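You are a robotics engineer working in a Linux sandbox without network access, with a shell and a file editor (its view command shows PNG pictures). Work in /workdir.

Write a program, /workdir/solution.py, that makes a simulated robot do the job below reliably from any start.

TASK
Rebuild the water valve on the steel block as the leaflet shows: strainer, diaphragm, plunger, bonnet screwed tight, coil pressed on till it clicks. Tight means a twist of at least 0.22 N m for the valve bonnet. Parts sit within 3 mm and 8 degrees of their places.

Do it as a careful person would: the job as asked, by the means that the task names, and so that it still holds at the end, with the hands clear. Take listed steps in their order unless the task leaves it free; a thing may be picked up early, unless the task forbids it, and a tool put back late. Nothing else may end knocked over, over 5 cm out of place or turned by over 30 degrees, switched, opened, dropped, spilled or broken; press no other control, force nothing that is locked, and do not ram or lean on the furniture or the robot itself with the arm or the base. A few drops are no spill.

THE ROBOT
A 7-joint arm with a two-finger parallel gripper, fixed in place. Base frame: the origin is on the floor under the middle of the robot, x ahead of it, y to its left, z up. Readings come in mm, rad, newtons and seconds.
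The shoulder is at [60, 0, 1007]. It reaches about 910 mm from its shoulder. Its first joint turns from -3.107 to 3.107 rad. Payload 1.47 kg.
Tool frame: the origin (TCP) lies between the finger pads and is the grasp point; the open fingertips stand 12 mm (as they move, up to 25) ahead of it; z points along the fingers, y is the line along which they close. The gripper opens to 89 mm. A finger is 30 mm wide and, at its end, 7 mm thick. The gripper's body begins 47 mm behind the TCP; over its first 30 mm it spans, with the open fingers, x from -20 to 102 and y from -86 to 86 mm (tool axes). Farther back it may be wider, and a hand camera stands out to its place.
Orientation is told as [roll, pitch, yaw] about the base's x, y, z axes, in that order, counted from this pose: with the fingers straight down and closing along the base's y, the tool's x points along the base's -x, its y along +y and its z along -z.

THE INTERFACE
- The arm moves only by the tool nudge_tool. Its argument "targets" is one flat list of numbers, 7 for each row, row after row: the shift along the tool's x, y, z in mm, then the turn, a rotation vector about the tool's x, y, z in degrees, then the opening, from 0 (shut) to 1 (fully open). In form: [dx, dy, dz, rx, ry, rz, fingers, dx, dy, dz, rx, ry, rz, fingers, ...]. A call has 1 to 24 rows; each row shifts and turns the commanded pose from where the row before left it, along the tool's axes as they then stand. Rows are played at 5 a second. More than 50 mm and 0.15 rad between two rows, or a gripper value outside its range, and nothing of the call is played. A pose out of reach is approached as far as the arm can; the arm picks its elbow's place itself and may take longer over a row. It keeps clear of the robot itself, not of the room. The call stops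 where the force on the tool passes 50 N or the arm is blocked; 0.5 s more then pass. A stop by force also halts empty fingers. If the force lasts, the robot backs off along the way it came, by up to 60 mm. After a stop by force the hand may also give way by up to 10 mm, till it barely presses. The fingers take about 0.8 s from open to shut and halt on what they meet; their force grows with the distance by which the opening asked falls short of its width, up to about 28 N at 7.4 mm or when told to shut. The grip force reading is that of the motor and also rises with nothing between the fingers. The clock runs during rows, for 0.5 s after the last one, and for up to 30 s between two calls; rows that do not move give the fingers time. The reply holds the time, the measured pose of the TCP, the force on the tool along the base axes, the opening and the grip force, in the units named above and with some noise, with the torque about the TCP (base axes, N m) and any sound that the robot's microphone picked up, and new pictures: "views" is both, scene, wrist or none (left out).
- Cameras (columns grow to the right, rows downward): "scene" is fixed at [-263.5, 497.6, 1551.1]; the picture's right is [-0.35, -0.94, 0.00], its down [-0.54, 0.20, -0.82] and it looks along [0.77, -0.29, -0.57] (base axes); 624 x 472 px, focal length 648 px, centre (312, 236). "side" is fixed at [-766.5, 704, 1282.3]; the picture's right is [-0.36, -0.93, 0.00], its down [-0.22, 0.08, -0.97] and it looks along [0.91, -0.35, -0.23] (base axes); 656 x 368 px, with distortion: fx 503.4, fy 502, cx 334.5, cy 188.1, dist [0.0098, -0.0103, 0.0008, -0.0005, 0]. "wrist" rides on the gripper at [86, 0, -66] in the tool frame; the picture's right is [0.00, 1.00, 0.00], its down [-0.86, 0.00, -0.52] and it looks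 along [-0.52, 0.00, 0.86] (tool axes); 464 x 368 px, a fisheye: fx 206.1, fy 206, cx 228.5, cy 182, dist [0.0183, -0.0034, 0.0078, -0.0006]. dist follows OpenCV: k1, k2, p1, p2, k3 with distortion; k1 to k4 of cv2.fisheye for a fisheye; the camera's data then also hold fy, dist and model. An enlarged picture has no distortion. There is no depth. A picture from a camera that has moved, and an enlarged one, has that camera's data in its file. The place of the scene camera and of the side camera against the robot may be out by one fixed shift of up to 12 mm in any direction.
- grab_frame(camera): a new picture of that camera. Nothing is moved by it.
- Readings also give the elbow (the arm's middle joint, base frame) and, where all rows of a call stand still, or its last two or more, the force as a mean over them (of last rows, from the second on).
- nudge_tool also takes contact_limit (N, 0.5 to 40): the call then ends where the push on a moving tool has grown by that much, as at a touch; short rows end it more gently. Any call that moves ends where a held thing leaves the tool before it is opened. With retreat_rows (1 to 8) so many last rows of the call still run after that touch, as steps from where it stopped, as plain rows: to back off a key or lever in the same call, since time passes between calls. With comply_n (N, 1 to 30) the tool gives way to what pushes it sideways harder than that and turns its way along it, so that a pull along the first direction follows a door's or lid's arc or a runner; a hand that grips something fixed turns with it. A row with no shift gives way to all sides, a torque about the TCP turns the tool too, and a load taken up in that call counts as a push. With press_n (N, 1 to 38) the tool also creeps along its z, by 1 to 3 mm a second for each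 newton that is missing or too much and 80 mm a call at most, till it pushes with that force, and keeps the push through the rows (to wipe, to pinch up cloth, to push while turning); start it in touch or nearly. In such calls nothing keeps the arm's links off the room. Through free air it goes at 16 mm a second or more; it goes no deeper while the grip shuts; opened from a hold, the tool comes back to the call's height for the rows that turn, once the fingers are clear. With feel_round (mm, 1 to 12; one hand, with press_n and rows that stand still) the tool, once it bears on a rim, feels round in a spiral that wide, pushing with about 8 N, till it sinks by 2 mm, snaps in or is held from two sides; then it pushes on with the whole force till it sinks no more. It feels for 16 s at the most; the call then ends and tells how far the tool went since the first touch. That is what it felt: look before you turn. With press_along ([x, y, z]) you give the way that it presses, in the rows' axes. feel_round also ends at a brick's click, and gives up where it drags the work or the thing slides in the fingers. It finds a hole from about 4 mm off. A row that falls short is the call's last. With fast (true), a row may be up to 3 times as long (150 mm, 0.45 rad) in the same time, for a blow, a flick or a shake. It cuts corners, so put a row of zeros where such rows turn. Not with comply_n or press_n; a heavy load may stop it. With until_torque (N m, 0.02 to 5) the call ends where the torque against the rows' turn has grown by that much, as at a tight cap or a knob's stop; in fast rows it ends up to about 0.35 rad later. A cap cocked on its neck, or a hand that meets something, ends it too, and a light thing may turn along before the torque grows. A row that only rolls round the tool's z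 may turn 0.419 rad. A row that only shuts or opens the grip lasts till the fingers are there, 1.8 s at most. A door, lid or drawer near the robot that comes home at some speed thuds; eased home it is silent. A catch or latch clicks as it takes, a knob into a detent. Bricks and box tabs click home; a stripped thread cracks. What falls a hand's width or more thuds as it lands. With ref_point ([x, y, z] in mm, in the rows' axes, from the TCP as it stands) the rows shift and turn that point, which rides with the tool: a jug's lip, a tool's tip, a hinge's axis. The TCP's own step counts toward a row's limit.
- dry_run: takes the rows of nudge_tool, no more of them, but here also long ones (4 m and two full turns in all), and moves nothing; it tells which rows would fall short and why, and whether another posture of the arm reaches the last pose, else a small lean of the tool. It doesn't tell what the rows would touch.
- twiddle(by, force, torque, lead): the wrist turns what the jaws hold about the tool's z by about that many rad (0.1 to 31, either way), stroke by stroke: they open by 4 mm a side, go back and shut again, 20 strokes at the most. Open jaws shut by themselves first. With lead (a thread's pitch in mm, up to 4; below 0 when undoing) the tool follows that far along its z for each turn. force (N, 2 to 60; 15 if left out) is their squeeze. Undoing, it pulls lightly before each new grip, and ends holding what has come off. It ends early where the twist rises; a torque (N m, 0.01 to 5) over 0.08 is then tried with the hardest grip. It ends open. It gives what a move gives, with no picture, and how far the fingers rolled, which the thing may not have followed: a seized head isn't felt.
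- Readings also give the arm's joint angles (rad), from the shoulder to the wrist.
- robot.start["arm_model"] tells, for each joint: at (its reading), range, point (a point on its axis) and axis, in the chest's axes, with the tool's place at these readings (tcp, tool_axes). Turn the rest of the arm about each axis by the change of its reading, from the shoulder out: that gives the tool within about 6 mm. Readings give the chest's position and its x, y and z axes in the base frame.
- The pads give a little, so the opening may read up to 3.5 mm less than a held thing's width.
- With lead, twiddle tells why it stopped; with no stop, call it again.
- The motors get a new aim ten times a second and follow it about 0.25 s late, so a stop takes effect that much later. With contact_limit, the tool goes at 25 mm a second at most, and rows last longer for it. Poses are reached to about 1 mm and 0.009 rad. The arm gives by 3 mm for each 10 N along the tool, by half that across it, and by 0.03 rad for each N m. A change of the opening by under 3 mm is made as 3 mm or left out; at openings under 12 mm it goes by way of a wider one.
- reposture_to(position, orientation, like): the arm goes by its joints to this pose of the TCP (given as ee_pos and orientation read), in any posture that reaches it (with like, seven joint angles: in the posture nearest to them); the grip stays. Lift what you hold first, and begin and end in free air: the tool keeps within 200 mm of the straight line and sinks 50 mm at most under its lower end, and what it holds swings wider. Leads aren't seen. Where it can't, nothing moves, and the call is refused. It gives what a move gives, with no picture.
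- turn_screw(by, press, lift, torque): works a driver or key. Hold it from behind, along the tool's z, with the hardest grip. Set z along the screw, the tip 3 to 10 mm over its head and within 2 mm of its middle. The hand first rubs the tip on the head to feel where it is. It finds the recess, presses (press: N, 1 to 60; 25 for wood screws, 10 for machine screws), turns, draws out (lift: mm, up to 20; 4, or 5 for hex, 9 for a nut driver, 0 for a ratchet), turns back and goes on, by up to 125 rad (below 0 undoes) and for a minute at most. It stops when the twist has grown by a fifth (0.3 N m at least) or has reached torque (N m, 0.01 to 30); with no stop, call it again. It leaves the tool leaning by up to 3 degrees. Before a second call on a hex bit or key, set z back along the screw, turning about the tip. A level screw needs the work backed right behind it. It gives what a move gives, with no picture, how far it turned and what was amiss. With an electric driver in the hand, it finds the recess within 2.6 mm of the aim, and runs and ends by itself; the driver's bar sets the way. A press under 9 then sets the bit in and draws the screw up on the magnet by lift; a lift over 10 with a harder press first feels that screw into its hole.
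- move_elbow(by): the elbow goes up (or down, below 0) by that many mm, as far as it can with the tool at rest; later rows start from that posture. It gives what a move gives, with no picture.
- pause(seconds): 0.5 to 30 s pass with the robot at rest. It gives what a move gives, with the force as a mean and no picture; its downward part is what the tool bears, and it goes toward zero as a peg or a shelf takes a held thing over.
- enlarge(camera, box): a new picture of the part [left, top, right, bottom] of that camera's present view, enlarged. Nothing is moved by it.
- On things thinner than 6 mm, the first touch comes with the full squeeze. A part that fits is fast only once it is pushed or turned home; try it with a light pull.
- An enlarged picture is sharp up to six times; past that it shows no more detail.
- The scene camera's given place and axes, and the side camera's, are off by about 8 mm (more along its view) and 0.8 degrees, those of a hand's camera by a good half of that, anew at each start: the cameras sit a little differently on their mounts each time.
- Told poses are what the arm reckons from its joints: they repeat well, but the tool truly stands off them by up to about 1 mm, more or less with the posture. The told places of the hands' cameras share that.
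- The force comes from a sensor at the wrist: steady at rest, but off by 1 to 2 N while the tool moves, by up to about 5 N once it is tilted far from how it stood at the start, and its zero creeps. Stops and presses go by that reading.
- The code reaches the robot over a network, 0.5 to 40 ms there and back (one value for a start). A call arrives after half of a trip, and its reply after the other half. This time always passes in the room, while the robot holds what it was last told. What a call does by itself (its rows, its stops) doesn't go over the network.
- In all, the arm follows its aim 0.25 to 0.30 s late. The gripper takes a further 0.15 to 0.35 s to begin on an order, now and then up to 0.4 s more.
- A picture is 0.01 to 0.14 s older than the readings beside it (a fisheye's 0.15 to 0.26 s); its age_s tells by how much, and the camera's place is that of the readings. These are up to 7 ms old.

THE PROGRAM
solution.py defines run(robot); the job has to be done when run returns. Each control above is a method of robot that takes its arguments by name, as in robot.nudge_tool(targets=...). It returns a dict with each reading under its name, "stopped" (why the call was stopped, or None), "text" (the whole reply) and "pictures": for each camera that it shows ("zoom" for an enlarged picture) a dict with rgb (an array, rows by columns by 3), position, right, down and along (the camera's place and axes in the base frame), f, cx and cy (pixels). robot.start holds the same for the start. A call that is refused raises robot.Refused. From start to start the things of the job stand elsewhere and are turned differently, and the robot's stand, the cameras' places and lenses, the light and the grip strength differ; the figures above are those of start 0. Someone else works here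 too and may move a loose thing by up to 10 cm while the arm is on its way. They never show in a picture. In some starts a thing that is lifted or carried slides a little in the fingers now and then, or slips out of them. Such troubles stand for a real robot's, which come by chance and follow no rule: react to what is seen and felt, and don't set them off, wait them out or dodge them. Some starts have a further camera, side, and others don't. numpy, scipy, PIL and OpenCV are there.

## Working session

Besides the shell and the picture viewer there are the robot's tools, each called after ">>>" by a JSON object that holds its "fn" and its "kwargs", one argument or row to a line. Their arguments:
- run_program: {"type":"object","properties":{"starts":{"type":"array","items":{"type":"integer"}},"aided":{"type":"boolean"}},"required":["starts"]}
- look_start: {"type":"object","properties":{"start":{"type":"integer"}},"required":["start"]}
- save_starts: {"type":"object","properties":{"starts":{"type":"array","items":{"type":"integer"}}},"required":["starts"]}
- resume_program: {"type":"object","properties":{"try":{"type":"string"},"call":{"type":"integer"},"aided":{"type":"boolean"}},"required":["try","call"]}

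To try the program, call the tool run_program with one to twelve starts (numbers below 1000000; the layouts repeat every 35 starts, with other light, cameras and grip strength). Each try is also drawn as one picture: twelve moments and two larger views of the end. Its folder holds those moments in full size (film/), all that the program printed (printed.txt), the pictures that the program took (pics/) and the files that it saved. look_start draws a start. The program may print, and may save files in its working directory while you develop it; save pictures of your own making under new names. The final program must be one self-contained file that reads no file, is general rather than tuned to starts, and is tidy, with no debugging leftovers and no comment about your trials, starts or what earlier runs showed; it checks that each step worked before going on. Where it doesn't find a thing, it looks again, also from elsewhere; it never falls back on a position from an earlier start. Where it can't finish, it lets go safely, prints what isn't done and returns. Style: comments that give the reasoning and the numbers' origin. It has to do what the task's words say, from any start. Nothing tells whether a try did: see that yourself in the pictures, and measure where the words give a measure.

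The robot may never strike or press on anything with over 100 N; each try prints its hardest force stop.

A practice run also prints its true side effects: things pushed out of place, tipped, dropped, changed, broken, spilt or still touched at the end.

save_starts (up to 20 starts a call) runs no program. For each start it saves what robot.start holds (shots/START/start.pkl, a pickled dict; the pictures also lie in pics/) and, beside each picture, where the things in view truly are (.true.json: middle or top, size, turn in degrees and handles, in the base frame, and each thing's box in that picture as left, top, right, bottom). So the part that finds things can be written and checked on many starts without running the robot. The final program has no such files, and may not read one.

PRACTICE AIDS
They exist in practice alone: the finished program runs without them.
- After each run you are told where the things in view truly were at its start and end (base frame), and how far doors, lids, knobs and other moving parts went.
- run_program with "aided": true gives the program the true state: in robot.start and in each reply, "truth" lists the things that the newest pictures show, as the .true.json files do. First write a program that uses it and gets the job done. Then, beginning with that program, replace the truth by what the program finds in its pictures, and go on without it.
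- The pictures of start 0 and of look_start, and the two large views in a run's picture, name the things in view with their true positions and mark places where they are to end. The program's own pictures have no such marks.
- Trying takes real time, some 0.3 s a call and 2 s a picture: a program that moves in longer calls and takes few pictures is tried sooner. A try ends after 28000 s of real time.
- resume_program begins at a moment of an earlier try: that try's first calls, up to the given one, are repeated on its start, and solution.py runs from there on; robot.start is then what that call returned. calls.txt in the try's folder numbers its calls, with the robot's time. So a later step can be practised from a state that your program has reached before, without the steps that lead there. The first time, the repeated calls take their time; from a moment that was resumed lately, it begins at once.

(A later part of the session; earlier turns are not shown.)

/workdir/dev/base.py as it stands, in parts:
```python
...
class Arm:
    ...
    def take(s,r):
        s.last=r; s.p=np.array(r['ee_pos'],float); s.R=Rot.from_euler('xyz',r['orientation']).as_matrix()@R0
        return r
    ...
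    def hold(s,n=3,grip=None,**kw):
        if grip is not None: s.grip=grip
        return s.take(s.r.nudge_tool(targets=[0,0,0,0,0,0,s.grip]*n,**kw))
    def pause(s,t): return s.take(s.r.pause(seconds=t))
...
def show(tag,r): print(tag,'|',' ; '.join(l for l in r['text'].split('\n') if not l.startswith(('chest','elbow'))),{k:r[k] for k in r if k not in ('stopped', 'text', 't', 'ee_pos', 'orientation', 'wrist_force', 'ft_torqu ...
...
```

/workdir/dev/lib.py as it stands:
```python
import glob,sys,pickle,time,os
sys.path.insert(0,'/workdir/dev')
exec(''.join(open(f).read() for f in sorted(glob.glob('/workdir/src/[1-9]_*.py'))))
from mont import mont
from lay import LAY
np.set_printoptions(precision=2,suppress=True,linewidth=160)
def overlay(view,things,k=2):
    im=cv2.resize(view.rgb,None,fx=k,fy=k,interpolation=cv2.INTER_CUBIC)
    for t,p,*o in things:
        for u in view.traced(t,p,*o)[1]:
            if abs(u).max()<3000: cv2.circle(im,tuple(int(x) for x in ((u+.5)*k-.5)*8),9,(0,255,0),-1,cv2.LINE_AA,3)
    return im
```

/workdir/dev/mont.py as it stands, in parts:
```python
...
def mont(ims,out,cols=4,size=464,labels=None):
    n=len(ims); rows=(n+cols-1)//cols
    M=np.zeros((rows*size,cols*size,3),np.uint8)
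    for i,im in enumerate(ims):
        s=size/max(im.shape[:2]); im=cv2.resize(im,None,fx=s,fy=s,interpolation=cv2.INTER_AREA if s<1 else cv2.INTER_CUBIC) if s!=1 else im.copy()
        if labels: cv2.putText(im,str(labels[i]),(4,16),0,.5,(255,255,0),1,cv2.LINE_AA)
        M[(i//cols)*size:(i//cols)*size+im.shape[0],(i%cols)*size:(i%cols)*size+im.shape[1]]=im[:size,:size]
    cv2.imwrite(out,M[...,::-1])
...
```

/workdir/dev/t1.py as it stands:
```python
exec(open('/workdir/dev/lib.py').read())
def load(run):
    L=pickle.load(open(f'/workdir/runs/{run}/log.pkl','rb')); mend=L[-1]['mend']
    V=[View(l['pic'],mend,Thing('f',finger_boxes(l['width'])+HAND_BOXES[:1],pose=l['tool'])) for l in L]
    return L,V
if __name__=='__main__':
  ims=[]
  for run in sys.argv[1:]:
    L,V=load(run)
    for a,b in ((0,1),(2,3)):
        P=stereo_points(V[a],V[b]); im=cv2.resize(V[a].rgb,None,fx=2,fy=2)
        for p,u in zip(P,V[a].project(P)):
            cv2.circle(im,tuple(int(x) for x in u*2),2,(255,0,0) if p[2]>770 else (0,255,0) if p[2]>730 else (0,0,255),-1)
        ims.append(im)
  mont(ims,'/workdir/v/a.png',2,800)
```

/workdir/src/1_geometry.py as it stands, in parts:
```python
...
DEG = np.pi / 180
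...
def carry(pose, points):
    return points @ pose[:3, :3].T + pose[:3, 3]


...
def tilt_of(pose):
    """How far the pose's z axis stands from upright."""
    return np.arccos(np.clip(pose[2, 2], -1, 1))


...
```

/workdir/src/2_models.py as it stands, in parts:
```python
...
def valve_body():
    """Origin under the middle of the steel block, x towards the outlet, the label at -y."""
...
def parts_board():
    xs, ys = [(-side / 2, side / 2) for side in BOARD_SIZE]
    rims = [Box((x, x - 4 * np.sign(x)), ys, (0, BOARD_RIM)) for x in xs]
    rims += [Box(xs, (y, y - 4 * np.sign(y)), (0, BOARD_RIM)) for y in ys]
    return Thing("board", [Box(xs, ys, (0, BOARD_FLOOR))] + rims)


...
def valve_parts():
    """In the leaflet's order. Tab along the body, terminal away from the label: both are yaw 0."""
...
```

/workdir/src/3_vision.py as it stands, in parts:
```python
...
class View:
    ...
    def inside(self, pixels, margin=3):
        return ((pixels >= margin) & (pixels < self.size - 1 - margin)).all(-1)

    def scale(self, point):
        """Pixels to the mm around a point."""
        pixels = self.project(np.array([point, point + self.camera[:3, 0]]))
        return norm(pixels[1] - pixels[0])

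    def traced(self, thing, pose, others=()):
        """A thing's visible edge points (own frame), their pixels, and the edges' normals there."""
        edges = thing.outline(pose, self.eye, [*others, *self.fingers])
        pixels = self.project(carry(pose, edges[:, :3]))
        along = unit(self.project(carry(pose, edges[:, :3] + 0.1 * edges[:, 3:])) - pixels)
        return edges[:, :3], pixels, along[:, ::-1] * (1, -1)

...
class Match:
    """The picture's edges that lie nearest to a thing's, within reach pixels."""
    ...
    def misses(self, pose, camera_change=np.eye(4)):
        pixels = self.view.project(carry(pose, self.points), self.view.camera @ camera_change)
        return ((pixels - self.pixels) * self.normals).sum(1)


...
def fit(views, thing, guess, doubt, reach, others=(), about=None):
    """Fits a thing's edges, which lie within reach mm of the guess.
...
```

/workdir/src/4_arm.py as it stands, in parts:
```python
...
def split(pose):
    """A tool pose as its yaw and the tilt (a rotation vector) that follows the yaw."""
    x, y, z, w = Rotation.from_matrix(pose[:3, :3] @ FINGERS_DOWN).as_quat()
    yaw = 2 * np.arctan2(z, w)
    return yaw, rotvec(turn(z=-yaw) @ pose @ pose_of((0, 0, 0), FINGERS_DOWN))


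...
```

```bash
cd /workdir; sed -n 96,125p runs/018_start0/printed.txt | cut -c1-230; cat > dev/show.py <<'E'
from t1 import *
# show.py run i j ... : pictures with their best fit drawn
L,V=load(sys.argv[1]); ims=[];lab=[]
P={p.name:p for p in valve_parts()}; P['valve body']=valve_body()
idx=[]
for a in sys.argv[2:]:
    idx+=list(range(int(a.split('-')[0]),int(a.split('-')[-1])+1))
for i in idx:
    l=L[i]; v=V[i]; F=l['fits'] or (L[i+2]['fits'] if i+2<len(L) and len(L[i+2]['fits'])==3 else [])
    th=[]
    if F:
        f=max(F,key=lambda f:f['share']); oth=[]
        for n,p in f['others']:
            if n in P: o=__import__('copy').copy(P[n]); o.pose=p; oth.append(o)
        t=P[f['name']]; t.squeeze=l['width']/16 if f['name']=='diaphragm' and l['width']<15 else 1
        th=[(t,f['pose'],oth)]
    ims.append(overlay(v,th)); lab.append(f"{i} "+(f"{f['name']} {f['share']:.2f}" if F else ''))
n=len(ims); c=2 if n<=4 else 3 if n<=6 else 4 if n<=12 else 6
mont(ims,'/workdir/v/a.png',c,1800//c if c>2 else 700,lab)
E
cd dev; python3 show.py 018_start0 20-21 23 35 58 60 73 75 84 86 88 90
```

```text
  [182s pic 78 cpu 0.7] pick bonnet 
  [182s pic 79 cpu 0.2] see_in_hand [0.69, 0.73] w46.1 in_hand [ 0.32  0.77 31.95] sl-0.2 seat [ 85.6  170.79 -25.29] err [-0.47 -0.19 -0.05] y2.8/179.0 t0.2/0
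  [187s pic 80 cpu 0.2] see_in_hand [0.65, 0.65] w46.1 in_hand [ 0.22  1.08 32.11] sl-0.2 seat [ 0.38  1.06 41.56] err [-0.63 -0.08  0.8 ] y-6.4/170.0 t0.2/0
  [187s pic 81 cpu 0.0] track_body 0.88 [711.21  85.56 751.24] y113.6 t0.0
      [192] nudge_tool stopped: stopped in row 24: the force on the tool changed by as much as was ask F=[-0.1, 0.0, 0.4] T=[0.0, 0.01, -0.01]
  [192s pic 82 cpu 0.2] see_in_hand [0.72, 0.71] w46.1 in_hand [ 0.45  0.89 31.95] sl-0.5 seat [0.15 0.24 0.01] err [-0.09 -0.04  1.25] y-6.4/170.0 t0.1/0
  [192s pic 83 cpu 0.0] track_body 0.88 [711.07  85.67 751.24] y113.5 t0.0
  [197s pic 83 cpu 0.8] insert bonnet tilt 0 q7 1.23
  [198s pic 84 cpu 0.0] track_body 0.86 [711.66  84.89 751.24] y113.5 t0.0
  [202s pic 86 cpu 0.0] track_body 0.84 [711.58  85.74 751.24] y113.5 t0.0
  [202s pic 87 cpu 0.3] seated bonnet False [0.4, 0.41, 0.41]  None TRUE [703.0, 104.0, 829.0] y170.0 t0
fit the bonnet: the bonnet does not sit right
  [205s pic 87 cpu 0.0] recover 
  [207s pic 89 cpu 0.1] measure bonnet 0.30 err [-375.94  -42.63  -54.92] y30.2/170.0 t89.9/0
  [207s pic 90 cpu 0.1] measure bonnet 0.26 err [-267.73 -113.61  -60.69] y179.8/170.0 t113.8/0
  [207s pic 91 cpu 0.1] measure bonnet 0.26 err [-267.77  -72.43  -60.7 ] y173.7/170.0 t113.8/0
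  [207s pic 92 cpu 0.1] measure bonnet 0.27 err [-268.53  134.06  -60.11] y-173.2/170.0 t113.8/0
  [207s pic 92 cpu 19.3] hunt bonnet None TRUE [703.0, 104.0, 829.0] y170.0 t0
  [232s pic 93 cpu 19.4] hunt bonnet None TRUE [703.0, 104.0, 829.0] y170.0 t0
  [252s pic 94 cpu 17.9] hunt bonnet None TRUE [703.0, 104.0, 829.0] y170.0 t0
  [273s pic 96 cpu 0.1] measure bonnet 0.46 err [-95.03 -13.11 -61.3 ] y-177.4/170.0 t115.2/0
  [273s pic 97 cpu 0.1] measure bonnet 0.49 err [-95.28  46.97 -60.85] y-170.5/170.0 t115.9/0
  [273s pic 97 cpu 16.9] hunt bonnet err [-95.28  46.97 -60.85] y-170.5/170.0 t115.9/0
  [273s pic 97 cpu 73.9] survey bonnet 
fit the bonnet: there is no room to take the toppled bonnet
  [294s pic 97 cpu 0.0] recover 
  [296s pic 99 cpu 0.1] measure bonnet 0.07 err [-95.6   44.17 -60.42] y-167.2/170.0 t115.2/0
  [296s pic 100 cpu 0.1] measure bonnet 0.32 err [-270.11   99.71  -54.19] y25.7/170.0 t88.1/0
  [296s pic 101 cpu 0.1] measure bonnet 0.30 err [-123.51   41.56  -52.41] y-13.8/170.0 t111.5/0
  [296s pic 102 cpu 0.1] measure bonnet 0.33 err [-123.68   28.23  -51.76] y-23.0/170.0 t111.3/0
```

View /workdir/v/a.png

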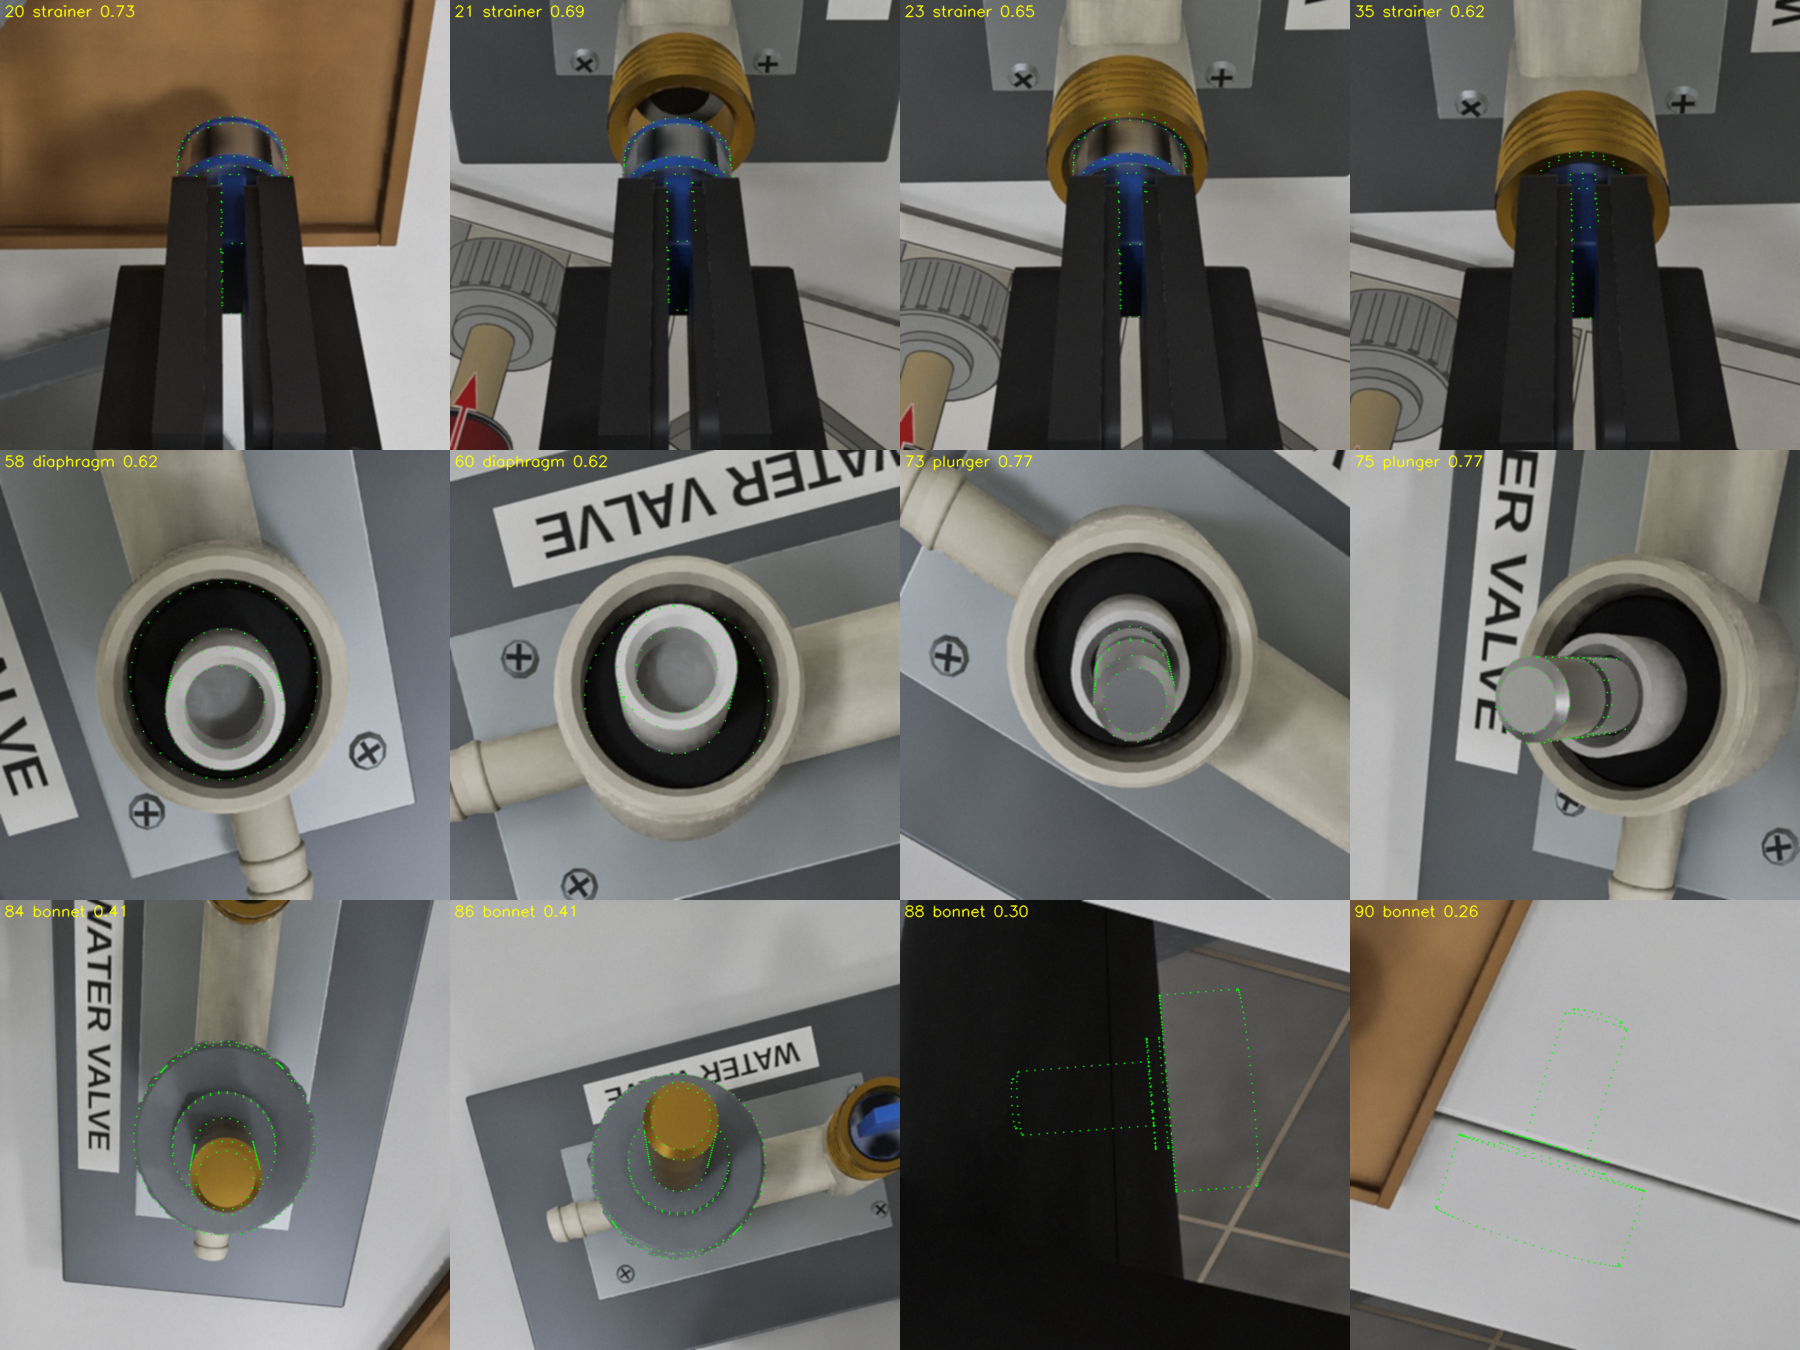

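```bash
cd /workdir; grep -n "" runs/018_start19/calls.txt | sed -n 205,240p | cut -c1-170; head -20 runs/009_start19/printed.txt | cut -c1-200; head -c 1500 runs/008_start19/printed.txt
```

```text
205:205 327.3 s nudge_tool
206:206 328.9 s nudge_tool
207:207 328.9 s enlarge
208:208 328.9 s enlarge
209:209 330.2 s nudge_tool
210:210 332.1 s nudge_tool
211:211 334.2 s nudge_tool
212:212 335.4 s nudge_tool
213:213 336.9 s nudge_tool
214:214 337.0 s enlarge
215:215 337.0 s enlarge
216:216 338.5 s nudge_tool
217:217 340.4 s nudge_tool
218:218 341.4 s nudge_tool
219:219 342.6 s nudge_tool
220:220 344.2 s nudge_tool
221:221 344.2 s enlarge
222:222 344.3 s enlarge
223:223 345.6 s nudge_tool
224:224 347.5 s nudge_tool
225:225 349.6 s nudge_tool
226:226 350.8 s nudge_tool
227:227 352.3 s nudge_tool
228:228 352.4 s enlarge
229:229 352.4 s enlarge
230:230 355.1 s nudge_tool
231:231 357.3 s nudge_tool
232:232 357.3 s enlarge
233:233 358.4 s nudge_tool
234:234 363.9 s nudge_tool
235:235 366.7 s nudge_tool
236:236 367.9 s nudge_tool
237:237 367.9 s enlarge
238:238 371.0 s nudge_tool
239:239 372.4 s nudge_tool
240:240 373.9 s nudge_tool
t [661.7, 130.7, 822.6] -19.1 [-0.4, 0.0, 0.2] [-0.11, -0.06, -0.06, -0.09] 45.0 None [] 114.0 155.0
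t [661.7, 130.7, 822.6] -19.1 [-0.4, -0.1, 0.6] [-0.13, -0.06, -0.04, -0.07] 45.0 None [] 114.0 155.0
t [661.8, 130.7, 822.5] -18.9 [0.2, -0.5, -0.1] [-0.06, 0.1, 0.1, -0.04] 45.0 None [] 115.0 155.0
t [661.8, 130.7, 822.5] -18.9 [-1.0, 0.4, 1.3] [-0.04, -0.1, 0.09, -0.08] 45.0 None [] 115.0 155.0
t [661.8, 130.7, 822.5] -18.9 [0.7, -0.6, 0.0] [-0.07, 0.1, -0.04, -0.02] 44.3 None [] 115.0 155.0
t [661.8, 130.7, 822.5] -18.9 [0.8, -0.2, 0.0] [0.17, 0.0, 0.11, 0.07] 44.3 None [] 115.0 155.0
t [661.8, 130.7, 822.5] -18.9 [0.1, -0.3, 0.0] [-0.06, 0.04, 0.14, -0.01] 44.3 None [] 115.0 155.0
t [661.8, 130.7, 822.5] -18.9 [-0.2, 0.5, 1.1] [0.1, 0.11, -0.12, -0.09] 44.3 None [] 115.0 155.0
t [661.8, 130.7, 822.5] -18.9 [0.6, -0.4, 0.1] [-0.04, 0.07, 0.02, -0.09] 44.3 None [] 115.0 155.0
t [661.8, 130.7, 822.5] -18.9 [0.2, -0.5, 0.0] [-0.02, 0.11, -0.06, -0.06] 44.3 None [] 115.0 155.0
t [661.8, 130.7, 822.4] -18.9 [0.8, 0.1, 0.0] [0.07, 0.05, 0.18, 0.13] 44.3 None [] 115.0 155.0
t [661.8, 130.7, 822.5] -18.9 [-0.7, -0.1, 1.0] [-0.18, -0.16, 0.04, 0.25] 44.3 None [] 115.0 155.0
t [661.8, 130.7, 822.5] -18.9 [-0.1, 0.1, 0.1] [-0.17, 0.22, -0.2, 0.1] 44.3 None [] 115.0 155.0
t [661.8, 130.7, 822.5] -18.9 [0.5, -0.3, -0.1] [-0.04, 0.11, 0.01, 0.17] 44.3 None [] 115.0 155.0
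t [661.8, 130.7, 822.5] -18.9 [0.5, -0.2, 0.0] [0.14, 0.16, -0.26, 0.12] 44.3 None [] 115.0 155.0
t [661.8, 130.7, 822.5] -18.9 [-0.4, -0.1, 0.0] [0.16, 0.01, -0.04, -0.05] 44.3 None [] 115.0 155.0
t [661.8, 130.7, 822.5] -18.9 [0.3, -0.4, 0.0] [0.1, 0.05, -0.06, 0.02] 44.3 None [] 115.0 155.0
t [661.7, 130.6, 822.5] -19.0 [-0.4, -0.3, 0.1] [-0.2, 0.11, -0.18, -0.12] 44.3 None [] 115.0 155.0
t [661.7, 130.7, 822.5] -18.9 [0.1, -0.5, 0.1] [0.08, 0.22, 0.09, 0.16] 44.3 None [] 115.0 155.0
t [661.7, 130.7, 822.5] -18.9 [-1.0, 0.3, 0.5] [-0.06, -0.09, -0.06, -0.11] 44.3 None [] 116.0 155.0
back 202.7 [662.3, 130.9, 824.0] -135.9 [0.0, -0.2, 0.0] [0.01, 0.0, 0.0] 62.0 None []
on 206.0 [662.3, 130.8, 824.1] -151.0 [-0.2, -0.1, 0.2] [-0.01, 0.09, 0.0] 45.9 None []
on 207.8 [662.4, 130.7, 824.0] -165.9 [-0.4, -0.1, 0.2] [-0.12, 0.04, 0.02] 45.9 None []
on 209.2 [662.4, 130.6, 823.9] 179.0 [-0.8, -0.2, 0.1] [0.07, -0.04, -0.03] 45.9 None []
on 210.6 [662.0, 130.6, 823.8] 163.9 [-0.3, -0.3, 0.2] [0.18, -0.05, -0.03] 45.9 None []
on 212.8 [661.9, 130.5, 823.7] 149.1 [-0.2, -0.6, -0.1] [0.26, -0.12, -0.03] 45.9 None []
on 214.6 [661.8, 130.5, 823.7] 134.2 [1.7, 0.0, -3.6] [-0.02, 0.02, -0.01] 45.9 None []
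on 215.9 [661.8, 130.5, 823.7] 119.0 [-0.9, -0.7, -2.8] [0.1, -0.16, -0.04] 45.9 None []
on 217.7 [661.7, 130.6, 823.6] 104.2 [1.7, 0.2, -4.0] [-0.01, 0.15, -0.04] 45.6 None []
on 219.5 [661.7, 130.6, 823.6] 88.9 [-1.5, -0.1, -1.8] [-0.05, 0.16, 0.01] 45.6 None []
on 221.3 [661.7, 130.7, 823.5] 74.3 [0.1, 0.4, -3.3] [-0.07, 0.04, 0.02] 45.6 None []
on 223.1 [661.7, 130.7, 823.4] 59.2 [0.6, 0.0, -3.3] [0.0, 0.12, 0.04] 45.6 None []
on 224.8 [661.7, 130.7, 823.3] 44.3 [0.1, -0.2, -3.2] [0.05, 0.13, 0.03] 45.6 None []
on 226.2 [661.9, 130.5, 823.1] 29.2 [-1.9, -0.2, 0.1] [-0.28, -0.19, 0.04] 45.6 stopped in row 3: the torque grew by the amount asked; the commanded pose is now the measured one []
   truth [('body', [680.0, 122.0, 778.0], 155.0, 0), ('bonnet', [662.0, 130.0, 822.0], 153.0, 0)]
t 227.4 [661.9, 130.6, 823.1] 27.3 [-1.9, -0.1, 0.4] [-0.01, 0.05, 0.12] 45.6 No
```

```bash
cd /workdir; cat dev/base.py > solution.py; cat >> solution.py <<'E'
def run(robot):
    a=Arm(robot)
    def st(tag,r):
        T={t['name'].split()[-1]:t for t in robot.grab_frame(camera='scene')['truth']}
        print(tag,r['ee_pos'],round(np.degrees(r['orientation'][2]),1),r['wrist_force'],r['ft_torque'],r['width'],r['stopped'],r.get('heard'),[(k,T[k]['yaw'],T[k]['centre']) for k in('bonnet','body') if k in T])
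    st('start',a.hold(2))
    for tq in (0.22,0.3,0.45):
        r=a.take(robot.twiddle(by=0.5,torque=tq,lead=2.15)); st(f'tw {tq}',r); print('    ',r['text'].split('\n')[-3:])
    a.cp=a.p.copy(); a.cR=a.R.copy()
    st('grip',a.hold(2,0))
    for i in range(10):
        r=a.take(robot.nudge_tool(targets=[0,0,0,0,0,2,0]*1)); st('t',r)
    st('open',a.hold(2,.7))
E
```

```text
(no output)
```

>>> {"fn": "resume_program", "kwargs": {
  "try": "018_start19",
  "call": 229,
  "aided": true
}}

```text
start 19: the program ran to its end; ended at 407 s after 32 calls; force stops 0; side effects: none; picture: runs/019_start19/film.png
truly, at the start (base frame, mm): water valve body middle [680.0, 122.0, 778.0], turned 155.0 degrees; inlet strainer middle [505.0, 192.0, 771.0], turned -177.0 degrees; valve diaphragm middle [444.0, 188.0, 768.0], turned -177.0 degrees; valve plunger middle [400.0, 194.0, 772.0], turned 117.0 degrees; valve bonnet middle [492.0, 129.0, 786.0], turned -177.0 degrees; solenoid coil middle [407.0, 123.0, 772.0], turned -177.0 degrees; valve parts board middle [445.0, 154.0, 757.0], turned -177.0 degrees
truly, at the end (base frame, mm): water valve body middle [677.0, 121.0, 778.0], turned 155.0 degrees; inlet strainer middle [714.0, 103.0, 805.0], turned 154.0 degrees; valve diaphragm middle [659.0, 129.0, 804.0], turned -179.0 degrees; valve plunger middle [659.0, 130.0, 821.0], turned 90.0 degrees; valve bonnet middle [658.0, 129.0, 822.0], turned 76.0 degrees; solenoid coil middle [407.0, 123.0, 772.0], turned -177.0 degrees; valve parts board middle [445.0, 154.0, 757.0], turned -177.0 degrees; water valve leaflet middle [657.0, -123.0, 883.0], turned 173.0 degrees; lower dishwasher rack middle [835.0, -100.0, 541.0], turned -90.0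 degrees
truly, parts that move: spray bottle trigger turns from 0 (shut) to 20 (open) degrees: -0 at the start, -0 to -0 on the way, -0 at the end
 for None [('bonnet', 79.0, [659.0, 129.0, 822.0]), ('body', 155.0, [677.0, 121.0, 778.0])]
     ['fingers rolled: 0.017', 'strokes: 2', 'stopped: the twist at the wrist rose to the torque asked for']
tw 0.45 [658.5, 129.7, 825.1] -59.6 [0.3, -0.1, 0.0] [-0.01, 0.05, 0.01] 66.7 the twist at the wrist rose to the torque asked for None [('bonnet', 77.0, [659.0, 129.0, 822.0]), ('body', 155.0, [677.0, 121.0, 778.0])]
     ['fingers rolled: 0.297', 'strokes: 2', 'stopped: the twist at the wrist rose to the torque asked for']
grip [658.5, 129.7, 825.0] -59.5 [-2.6, -0.2, 2.1] [0.02, -0.01, 0.02] 45.0 None None [('bonnet', 77.0, [659.0, 129.0, 821.0]), ('body', 155.0, [677.0, 121.0, 778.0])]
t [658.5, 129.7, 825.0] -60.3 [1.9, -1.1, -0.1] [0.06, -0.15, 0.71] 45.0 None None [('bonnet', 77.0, [659.0, 129.0, 821.0]), ('body', 155.0, [677.0, 121.0, 778.0])]
t [658.4, 130.0, 825.3] -62.1 [-0.1, 0.2, 0.1] [0.04, -0.05, 0.68] 45.3 None None [('bonnet', 77.0, [659.0, 129.0, 821.0]), ('body', 155.0, [677.0, 121.0, 778.0])]
t [658.4, 129.9, 825.3] -64.4 [0.5, 0.1, 2.1] [-0.06, 0.13, 0.49] 45.3 None None [('bonnet', 77.0, [659.0, 129.0, 821.0]), ('body', 155.0, [677.0, 121.0, 778.0])]
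t [658.3, 130.2, 825.4] -66.4 [-1.7, 0.6, 0.1] [-0.01, 0.1, 0.52] 45.6 None None [('bonnet', 77.0, [659.0, 129.0, 821.0]), ('body', 155.0, [677.0, 121.0, 778.0])]
t [658.5, 129.5, 825.4] -68.5 [-1.1, -0.7, 2.7] [0.01, 0.05, 0.47] 45.6 None None [('bonnet', 76.0, [659.0, 129.0, 821.0]), ('body', 155.0, [677.0, 121.0, 778.0])]
t [658.4, 129.8, 825.3] -70.6 [-1.8, -0.3, 3.9] [-0.06, 0.21, 0.4] 45.9 None None [('bonnet', 76.0, [659.0, 129.0, 821.0]), ('body', 155.0, [677.0, 121.0, 778.0])]
t [658.4, 129.7, 825.3] -72.9 [1.5, 0.2, 0.1] [-0.08, 0.26, 0.34] 45.9 None None [('bonnet', 76.0, [658.0, 129.0, 821.0]), ('body', 155.0, [677.0, 121.0, 778.0])]
t [658.4, 129.7, 825.3] -75.1 [-0.3, -0.2, 0.4] [0.06, -0.17, 0.3] 45.9 None None [('bonnet', 76.0, [658.0, 129.0, 821.0]), ('body', 155.0, [677.0, 121.0, 778.0])]
t [658.4, 129.7, 825.4] -77.0 [-0.6, -0.1, 1.1] [-0.05, 0.17, 0.28] 45.9 None None [('bonnet', 76.0, [658.0, 129.0, 821.0]), ('body', 155.0, [677.0, 121.0, 778.0])]
t [658.4, 129.7, 825.3] -79.0 [0.9, -0.1, 0.4] [-0.02, -0.09, 0.26] 45.6 None None [('bonnet', 76.0, [658.0, 129.0, 821.0]), ('body', 155.0, [677.0, 121.0, 778.0])]
open [658.4, 129.7, 825.3] -79.5 [0.1, 0.2, 0.2] [-0.04, 0.02, 0.0] 61.7 None None [('bonnet', 76.0, [658.0, 129.0, 822.0]), ('body', 155.0, [677.0, 121.0, 778.0])]
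```

```bash
cd /workdir; cat dev/base.py > solution.py; cat >> solution.py <<'E'
def run(robot):
    a=Arm(robot)
    def go(tag,row,n=24):
        p,R=a.p.copy(),a.R.copy(); t=a.last['t']
        a.take(robot.nudge_tool(targets=[*row,1]*n)); d1=R.T@(a.p-p); t1=a.last['t']
        a.take(robot.pause(seconds=1.5))
        print(tag,row,'exp',np.round(np.array(row)*n,2),'got',np.round(d1,2),np.round(R.T@(a.p-p),2),np.round(np.degrees(Rot.from_matrix(R.T@a.R).as_rotvec()),2),round(t1-t,1))
    go('z',[0,0,.04,0,0,0]); go('z',[0,0,.04,0,0,0]); go('z',[0,0,.14,0,0,0]); go('z',[0,0,-.24,0,0,0])
    go('x',[.04,0,0,0,0,0]); go('x',[.14,0,0,0,0,0]); go('r',[0,0,0,0,0,.04]); go('r',[0,0,0,0,.14,0]); go('r',[0,0,0,0,-.14,0])
    go('rz',[0,0,.045,0,0,7.4]); go('rz',[0,0,0,0,0,-7.4]); go('rz',[0,0,.045,0,0,7.4]); go('rz',[0,0,0,0,0,-7.4])
    go('rz',[0,0,.14,0,0,7.4]);  go('rz',[0,0,0,0,0,-7.4])
E
```

```text
(no output)
```

>>> {"fn": "run_program", "kwargs": {
  "starts": [0],
  "aided": true
}}

```text
start 0: the program ran to its end; ended at 111 s after 30 calls; force stops 0; side effects: none; picture: runs/020_start0/film.png
truly, at the start (base frame, mm): water valve body middle [711.0, 86.0, 778.0], turned 113.0 degrees; inlet strainer middle [557.0, 164.0, 771.0], turned 180.0 degrees; valve diaphragm middle [495.0, 164.0, 768.0], turned 180.0 degrees; valve plunger middle [495.0, 83.0, 772.0], turned 87.0 degrees; valve bonnet middle [540.0, 102.0, 786.0], turned 180.0 degrees; solenoid coil middle [441.0, 113.0, 772.0], turned -58.0 degrees; valve parts board middle [495.0, 130.0, 757.0], turned 180.0 degrees
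truly, at the end (base frame, mm): water valve body middle [711.0, 86.0, 778.0], turned 113.0 degrees; inlet strainer middle [557.0, 164.0, 771.0], turned 180.0 degrees; valve diaphragm middle [495.0, 164.0, 768.0], turned 180.0 degrees; valve plunger middle [495.0, 83.0, 772.0], turned 87.0 degrees; valve bonnet middle [540.0, 102.0, 786.0], turned 180.0 degrees; solenoid coil middle [441.0, 113.0, 772.0], turned -58.0 degrees; valve parts board middle [495.0, 130.0, 757.0], turned 180.0 degrees
z [0, 0, 0.04, 0, 0, 0] exp [0.   0.   0.96 0.   0.   0.  ] got [0. 0. 0.] [0. 0. 0.] [0. 0. 0.] 5.4
z [0, 0, 0.04, 0, 0, 0] exp [0.   0.   0.96 0.   0.   0.  ] got [0. 0. 0.] [0. 0. 0.] [0. 0. 0.] 5.3
z [0, 0, 0.14, 0, 0, 0] exp [0.   0.   3.36 0.   0.   0.  ] got [0.  0.1 2.3] [0.  0.1 2.3] [0. 0. 0.] 5.3
z [0, 0, -0.24, 0, 0, 0] exp [ 0.    0.   -5.76  0.    0.    0.  ] got [-0.01 -0.19 -4.2 ] [-0.01 -0.19 -4.1 ] [0. 0. 0.] 5.4
x [0.04, 0, 0, 0, 0, 0] exp [0.96 0.   0.   0.   0.   0.  ] got [-0.   0.  -0.1] [0. 0. 0.] [0. 0. 0.] 5.3
x [0.14, 0, 0, 0, 0, 0] exp [3.36 0.   0.   0.   0.   0.  ] got [ 2.2  -0.3   0.09] [ 2.2  -0.3   0.09] [0. 0. 0.] 5.3
r [0, 0, 0, 0, 0, 0.04] exp [0.   0.   0.   0.   0.   0.96] got [-0.   0.  -0.1] [-0.   0.  -0.1] [ 0.   -0.    0.97] 5.4
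r [0, 0, 0, 0, 0.14, 0] exp [0.   0.   0.   0.   3.36 0.  ] got [ 0.   0.2 -0.2] [ 0.   0.2 -0.1] [-0.06  3.21  0.01] 5.3
r [0, 0, 0, 0, -0.14, 0] exp [ 0.    0.    0.    0.   -3.36  0.  ] got [ 0.11 -0.1  -0.19] [ 0.01 -0.2  -0.2 ] [ 0.06 -3.21 -0.01] 5.4
rz [0, 0, 0.045, 0, 0, 7.4] exp [  0.     0.     1.08   0.     0.   177.6 ] got [0.21 0.5  0.2 ] [0.21 0.5  0.1 ] [  0.54  -0.   177.39] 5.4
rz [0, 0, 0, 0, 0, -7.4] exp [   0.     0.     0.     0.     0.  -177.6] got [ 0.2 -0.2 -0.3] [-0.   0.1 -0.5] [  -0.54    0.   -177.39] 5.3
rz [0, 0, 0.045, 0, 0, 7.4] exp [  0.     0.     1.08   0.     0.   177.6 ] got [-0.4  -0.09  0.  ] [-0.4  -0.09  0.  ] [  0.19   0.18 177.62] 5.4
rz [0, 0, 0, 0, 0, -7.4] exp [   0.     0.     0.     0.     0.  -177.6] got [-0.2  0.1  0.2] [-0.3  -0.11  0.  ] [  -0.37   -0.18 -177.79] 5.4
rz [0, 0, 0.14, 0, 0, 7.4] exp [  0.     0.     3.36   0.     0.   177.6 ] got [ 0.01 -0.    2.3 ] [ 0.01 -0.    2.3 ] [  0.    -0.34 177.67] 5.3
rz [0, 0, 0, 0, 0, -7.4] exp [   0.     0.     0.     0.     0.  -177.6] got [-0.3  -0.21  0.9 ] [-0.3  -0.31  0.7 ] [ 2.7000e-01 -1.0000e-02 -1.7767e+02] 5.4
```

```bash
cd /workdir; cat runs/020*/printed.txt
```

```text
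z [0, 0, 0.04, 0, 0, 0] exp [0.   0.   0.96 0.   0.   0.  ] got [0. 0. 0.] [0. 0. 0.] [0. 0. 0.] 5.4
z [0, 0, 0.04, 0, 0, 0] exp [0.   0.   0.96 0.   0.   0.  ] got [0. 0. 0.] [0. 0. 0.] [0. 0. 0.] 5.3
z [0, 0, 0.14, 0, 0, 0] exp [0.   0.   3.36 0.   0.   0.  ] got [0.  0.1 2.3] [0.  0.1 2.3] [0. 0. 0.] 5.3
z [0, 0, -0.24, 0, 0, 0] exp [ 0.    0.   -5.76  0.    0.    0.  ] got [-0.01 -0.19 -4.2 ] [-0.01 -0.19 -4.1 ] [0. 0. 0.] 5.4
x [0.04, 0, 0, 0, 0, 0] exp [0.96 0.   0.   0.   0.   0.  ] got [-0.   0.  -0.1] [0. 0. 0.] [0. 0. 0.] 5.3
x [0.14, 0, 0, 0, 0, 0] exp [3.36 0.   0.   0.   0.   0.  ] got [ 2.2  -0.3   0.09] [ 2.2  -0.3   0.09] [0. 0. 0.] 5.3
r [0, 0, 0, 0, 0, 0.04] exp [0.   0.   0.   0.   0.   0.96] got [-0.   0.  -0.1] [-0.   0.  -0.1] [ 0.   -0.    0.97] 5.4
r [0, 0, 0, 0, 0.14, 0] exp [0.   0.   0.   0.   3.36 0.  ] got [ 0.   0.2 -0.2] [ 0.   0.2 -0.1] [-0.06  3.21  0.01] 5.3
r [0, 0, 0, 0, -0.14, 0] exp [ 0.    0.    0.    0.   -3.36  0.  ] got [ 0.11 -0.1  -0.19] [ 0.01 -0.2  -0.2 ] [ 0.06 -3.21 -0.01] 5.4
rz [0, 0, 0.045, 0, 0, 7.4] exp [  0.     0.     1.08   0.     0.   177.6 ] got [0.21 0.5  0.2 ] [0.21 0.5  0.1 ] [  0.54  -0.   177.39] 5.4
rz [0, 0, 0, 0, 0, -7.4] exp [   0.     0.     0.     0.     0.  -177.6] got [ 0.2 -0.2 -0.3] [-0.   0.1 -0.5] [  -0.54    0.   -177.39] 5.3
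rz [0, 0, 0.045, 0, 0, 7.4] exp [  0.     0.     1.08   0.     0.   177.6 ] got [-0.4  -0.09  0.  ] [-0.4  -0.09  0.  ] [  0.19   0.18 177.62] 5.4
rz [0, 0, 0, 0, 0, -7.4] exp [   0.     0.     0.     0.     0.  -177.6] got [-0.2  0.1  0.2] [-0.3  -0.11  0.  ] [  -0.37   -0.18 -177.79] 5.4
rz [0, 0, 0.14, 0, 0, 7.4] exp [  0.     0.     3.36   0.     0.   177.6 ] got [ 0.01 -0.    2.3 ] [ 0.01 -0.    2.3 ] [  0.    -0.34 177.67] 5.3
rz [0, 0, 0, 0, 0, -7.4] exp [   0.     0.     0.     0.     0.  -177.6] got [-0.3  -0.21  0.9 ] [-0.3  -0.31  0.7 ] [ 2.7000e-01 -1.0000e-02 -1.7767e+02] 5.4
```

```bash
cd /workdir/dev; cat > t5.py <<'E'
from t1 import *
import copy,collections
P={p.name:p for p in valve_parts()}; P['valve body']=valve_body(); P['board']=parts_board()
CZ=dict(strainer=13.3,diaphragm=10,plunger=14,bonnet=28,coil=14)
def cases(runs):
  for run in runs:
    L,V=load(run)
    for i,(l,v) in enumerate(zip(L,V)):
        F=[f for f in l['fits'] if f['name'] in CZ]
        if not F or len({f['name'] for f in F})>1 or len(F)>3: continue
        f=max(F,key=lambda f:f['share']); t=P[f['name']]; T=l['truth'].get(f['name'])
        if not T or v.scale(f['pose'][:3,3])<3: continue
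        oth=[]
        for n,p in f['others']:
            if n in P: o=copy.copy(P[n]); o.pose=p; oth.append(o)
        t.squeeze=l['width']/16 if f['name']=='diaphragm' and l['width']<15 else 1
        e=norm(carry(f['pose'],np.array([0,3.*(t.name=='coil'),CZ[t.name]]))-T['centre'])
        yield run,i,v,t,f,oth,e,abs(tilt_of(f['pose'])/DEG-T['tilt']),l
if __name__=='__main__':
  S=collections.defaultdict(list)
  for run,i,v,t,f,oth,e,dt,l in cases(sys.argv[1:]):
    if e>3 or dt>5: continue
    pose,_=fit([v],t,f['pose'],[1,1,.5,.01,.01,.02],1.,oth); sc=v.scale(pose[:3,3])
    pts,px,n=v.traced(t,pose,oth); pts=pts[v.inside(px)]
    m=Match(v,t,pose,max(1.5,.6*sc),oth)
    if not m.shown: continue
    hit={tuple(np.round(p,3)):x/sc for p,x in zip(m.points,m.misses(pose))}
    for p in pts:
        q=p/(1,t.squeeze,1); r=round(float(np.hypot(*q[:2])),1); z=round(float(q[2]),2)
        ringish=(np.abs(np.hypot(*t.edges[:,:2].T)-r)<.06)&(np.abs(t.edges[:,2]-z)<.01)
        key=(t.name,r,z) if ringish.sum()>=16 else (t.name,0,-1 if np.min(norm(t.edges[:,:3]-q,axis=1))>1e-3 else -2)
        S[key].append(hit.get(tuple(np.round(p,3)),np.nan))
  for k in sorted(S):
    a=np.array(S[k]); print(k,len(a),'found %.2f near.2 %.2f near.35 %.2f med %.2f'%(np.mean(~np.isnan(a)),np.mean(abs(a)<.2),np.mean(abs(a)<.35),np.nanmedian(a)))
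E
python3 t5.py 018_start0 018_start19
```

```text
('bonnet', 0, -1) 960 found 0.97 near.2 0.51 near.35 0.69 med 0.04
('bonnet', 5.9, 56.0) 360 found 0.92 near.2 0.90 near.35 0.92 med -0.00
('bonnet', 7.5, 23.1) 243 found 0.99 near.2 0.82 near.35 0.86 med -0.04
('bonnet', 7.5, 54.5) 381 found 0.89 near.2 0.76 near.35 0.85 med 0.02
('bonnet', 13.0, 20.1) 422 found 0.97 near.2 0.72 near.35 0.82 med 0.02
('bonnet', 13.0, 23.1) 623 found 0.90 near.2 0.84 near.35 0.87 med -0.00
('bonnet', 23.0, 0.3) 666 found 0.92 near.2 0.63 near.35 0.75 med 0.05
('bonnet', 23.0, 19.1) 1278 found 0.89 near.2 0.66 near.35 0.79 med -0.01
('coil', 0, -2) 584 found 0.88 near.2 0.68 near.35 0.80 med -0.03
('coil', 0, -1) 165 found 0.96 near.2 0.76 near.35 0.85 med -0.00
('coil', 8.0, 0.0) 23 found 0.83 near.2 0.83 near.35 0.83 med 0.13
('coil', 8.0, 28.0) 233 found 0.99 near.2 0.97 near.35 0.98 med -0.03
('coil', 16.0, 2.85) 154 found 0.99 near.2 0.86 near.35 0.92 med 0.05
('coil', 16.0, 2.86) 15 found 1.00 near.2 0.87 near.35 0.93 med 0.04
('coil', 16.0, 25.14) 20 found 1.00 near.2 0.95 near.35 1.00 med 0.00
('coil', 16.0, 25.15) 265 found 0.97 near.2 0.63 near.35 0.89 med 0.04
('coil', 16.0, 27.15) 497 found 0.99 near.2 0.90 near.35 0.96 med 0.01
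('diaphragm', 0, -1) 189 found 1.00 near.2 0.86 near.35 0.92 med -0.02
('diaphragm', 5.5, 18.9) 253 found 0.92 near.2 0.81 near.35 0.91 med -0.02
('diaphragm', 5.6, 18.9) 6 found 0.83 near.2 0.67 near.35 0.67 med 0.05
('diaphragm', 8.0, 4.1) 219 found 1.00 near.2 0.84 near.35 0.94 med 0.02
('diaphragm', 8.0, 20.1) 378 found 0.96 near.2 0.88 near.35 0.93 med 0.03
('diaphragm', 14.0, 3.0) 383 found 0.92 near.2 0.51 near.35 0.67 med -0.02
('plunger', 0, -1) 299 found 0.96 near.2 0.70 near.35 0.87 med 0.01
('plunger', 3.8, 28.0) 240 found 0.95 near.2 0.90 near.35 0.94 med -0.01
('plunger', 5.0, 0.8) 110 found 0.91 near.2 0.76 near.35 0.87 med -0.02
('plunger', 5.0, 12.8) 152 found 0.99 near.2 0.77 near.35 0.94 med 0.02
('plunger', 5.0, 14.4) 151 found 1.00 near.2 0.65 near.35 0.96 med -0.10
('plunger', 5.0, 26.8) 288 found 0.88 near.2 0.77 near.35 0.81 med -0.01
('strainer', 0, -2) 700 found 0.96 near.2 0.75 near.35 0.88 med -0.00
('strainer', 0, -1) 101 found 0.89 near.2 0.68 near.35 0.81 med 0.04
('strainer', 9.1, 1.15) 201 found 0.98 near.2 0.70 near.35 0.84 med -0.02
('strainer', 9.1, 2.8) 201 found 0.98 near.2 0.68 near.35 0.91 med 0.04
('strainer', 9.1, 10.7) 176 found 0.95 near.2 0.69 near.35 0.88 med 0.04
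('strainer', 9.1, 12.9) 244 found 0.93 near.2 0.69 near.35 0.89 med -0.00
```

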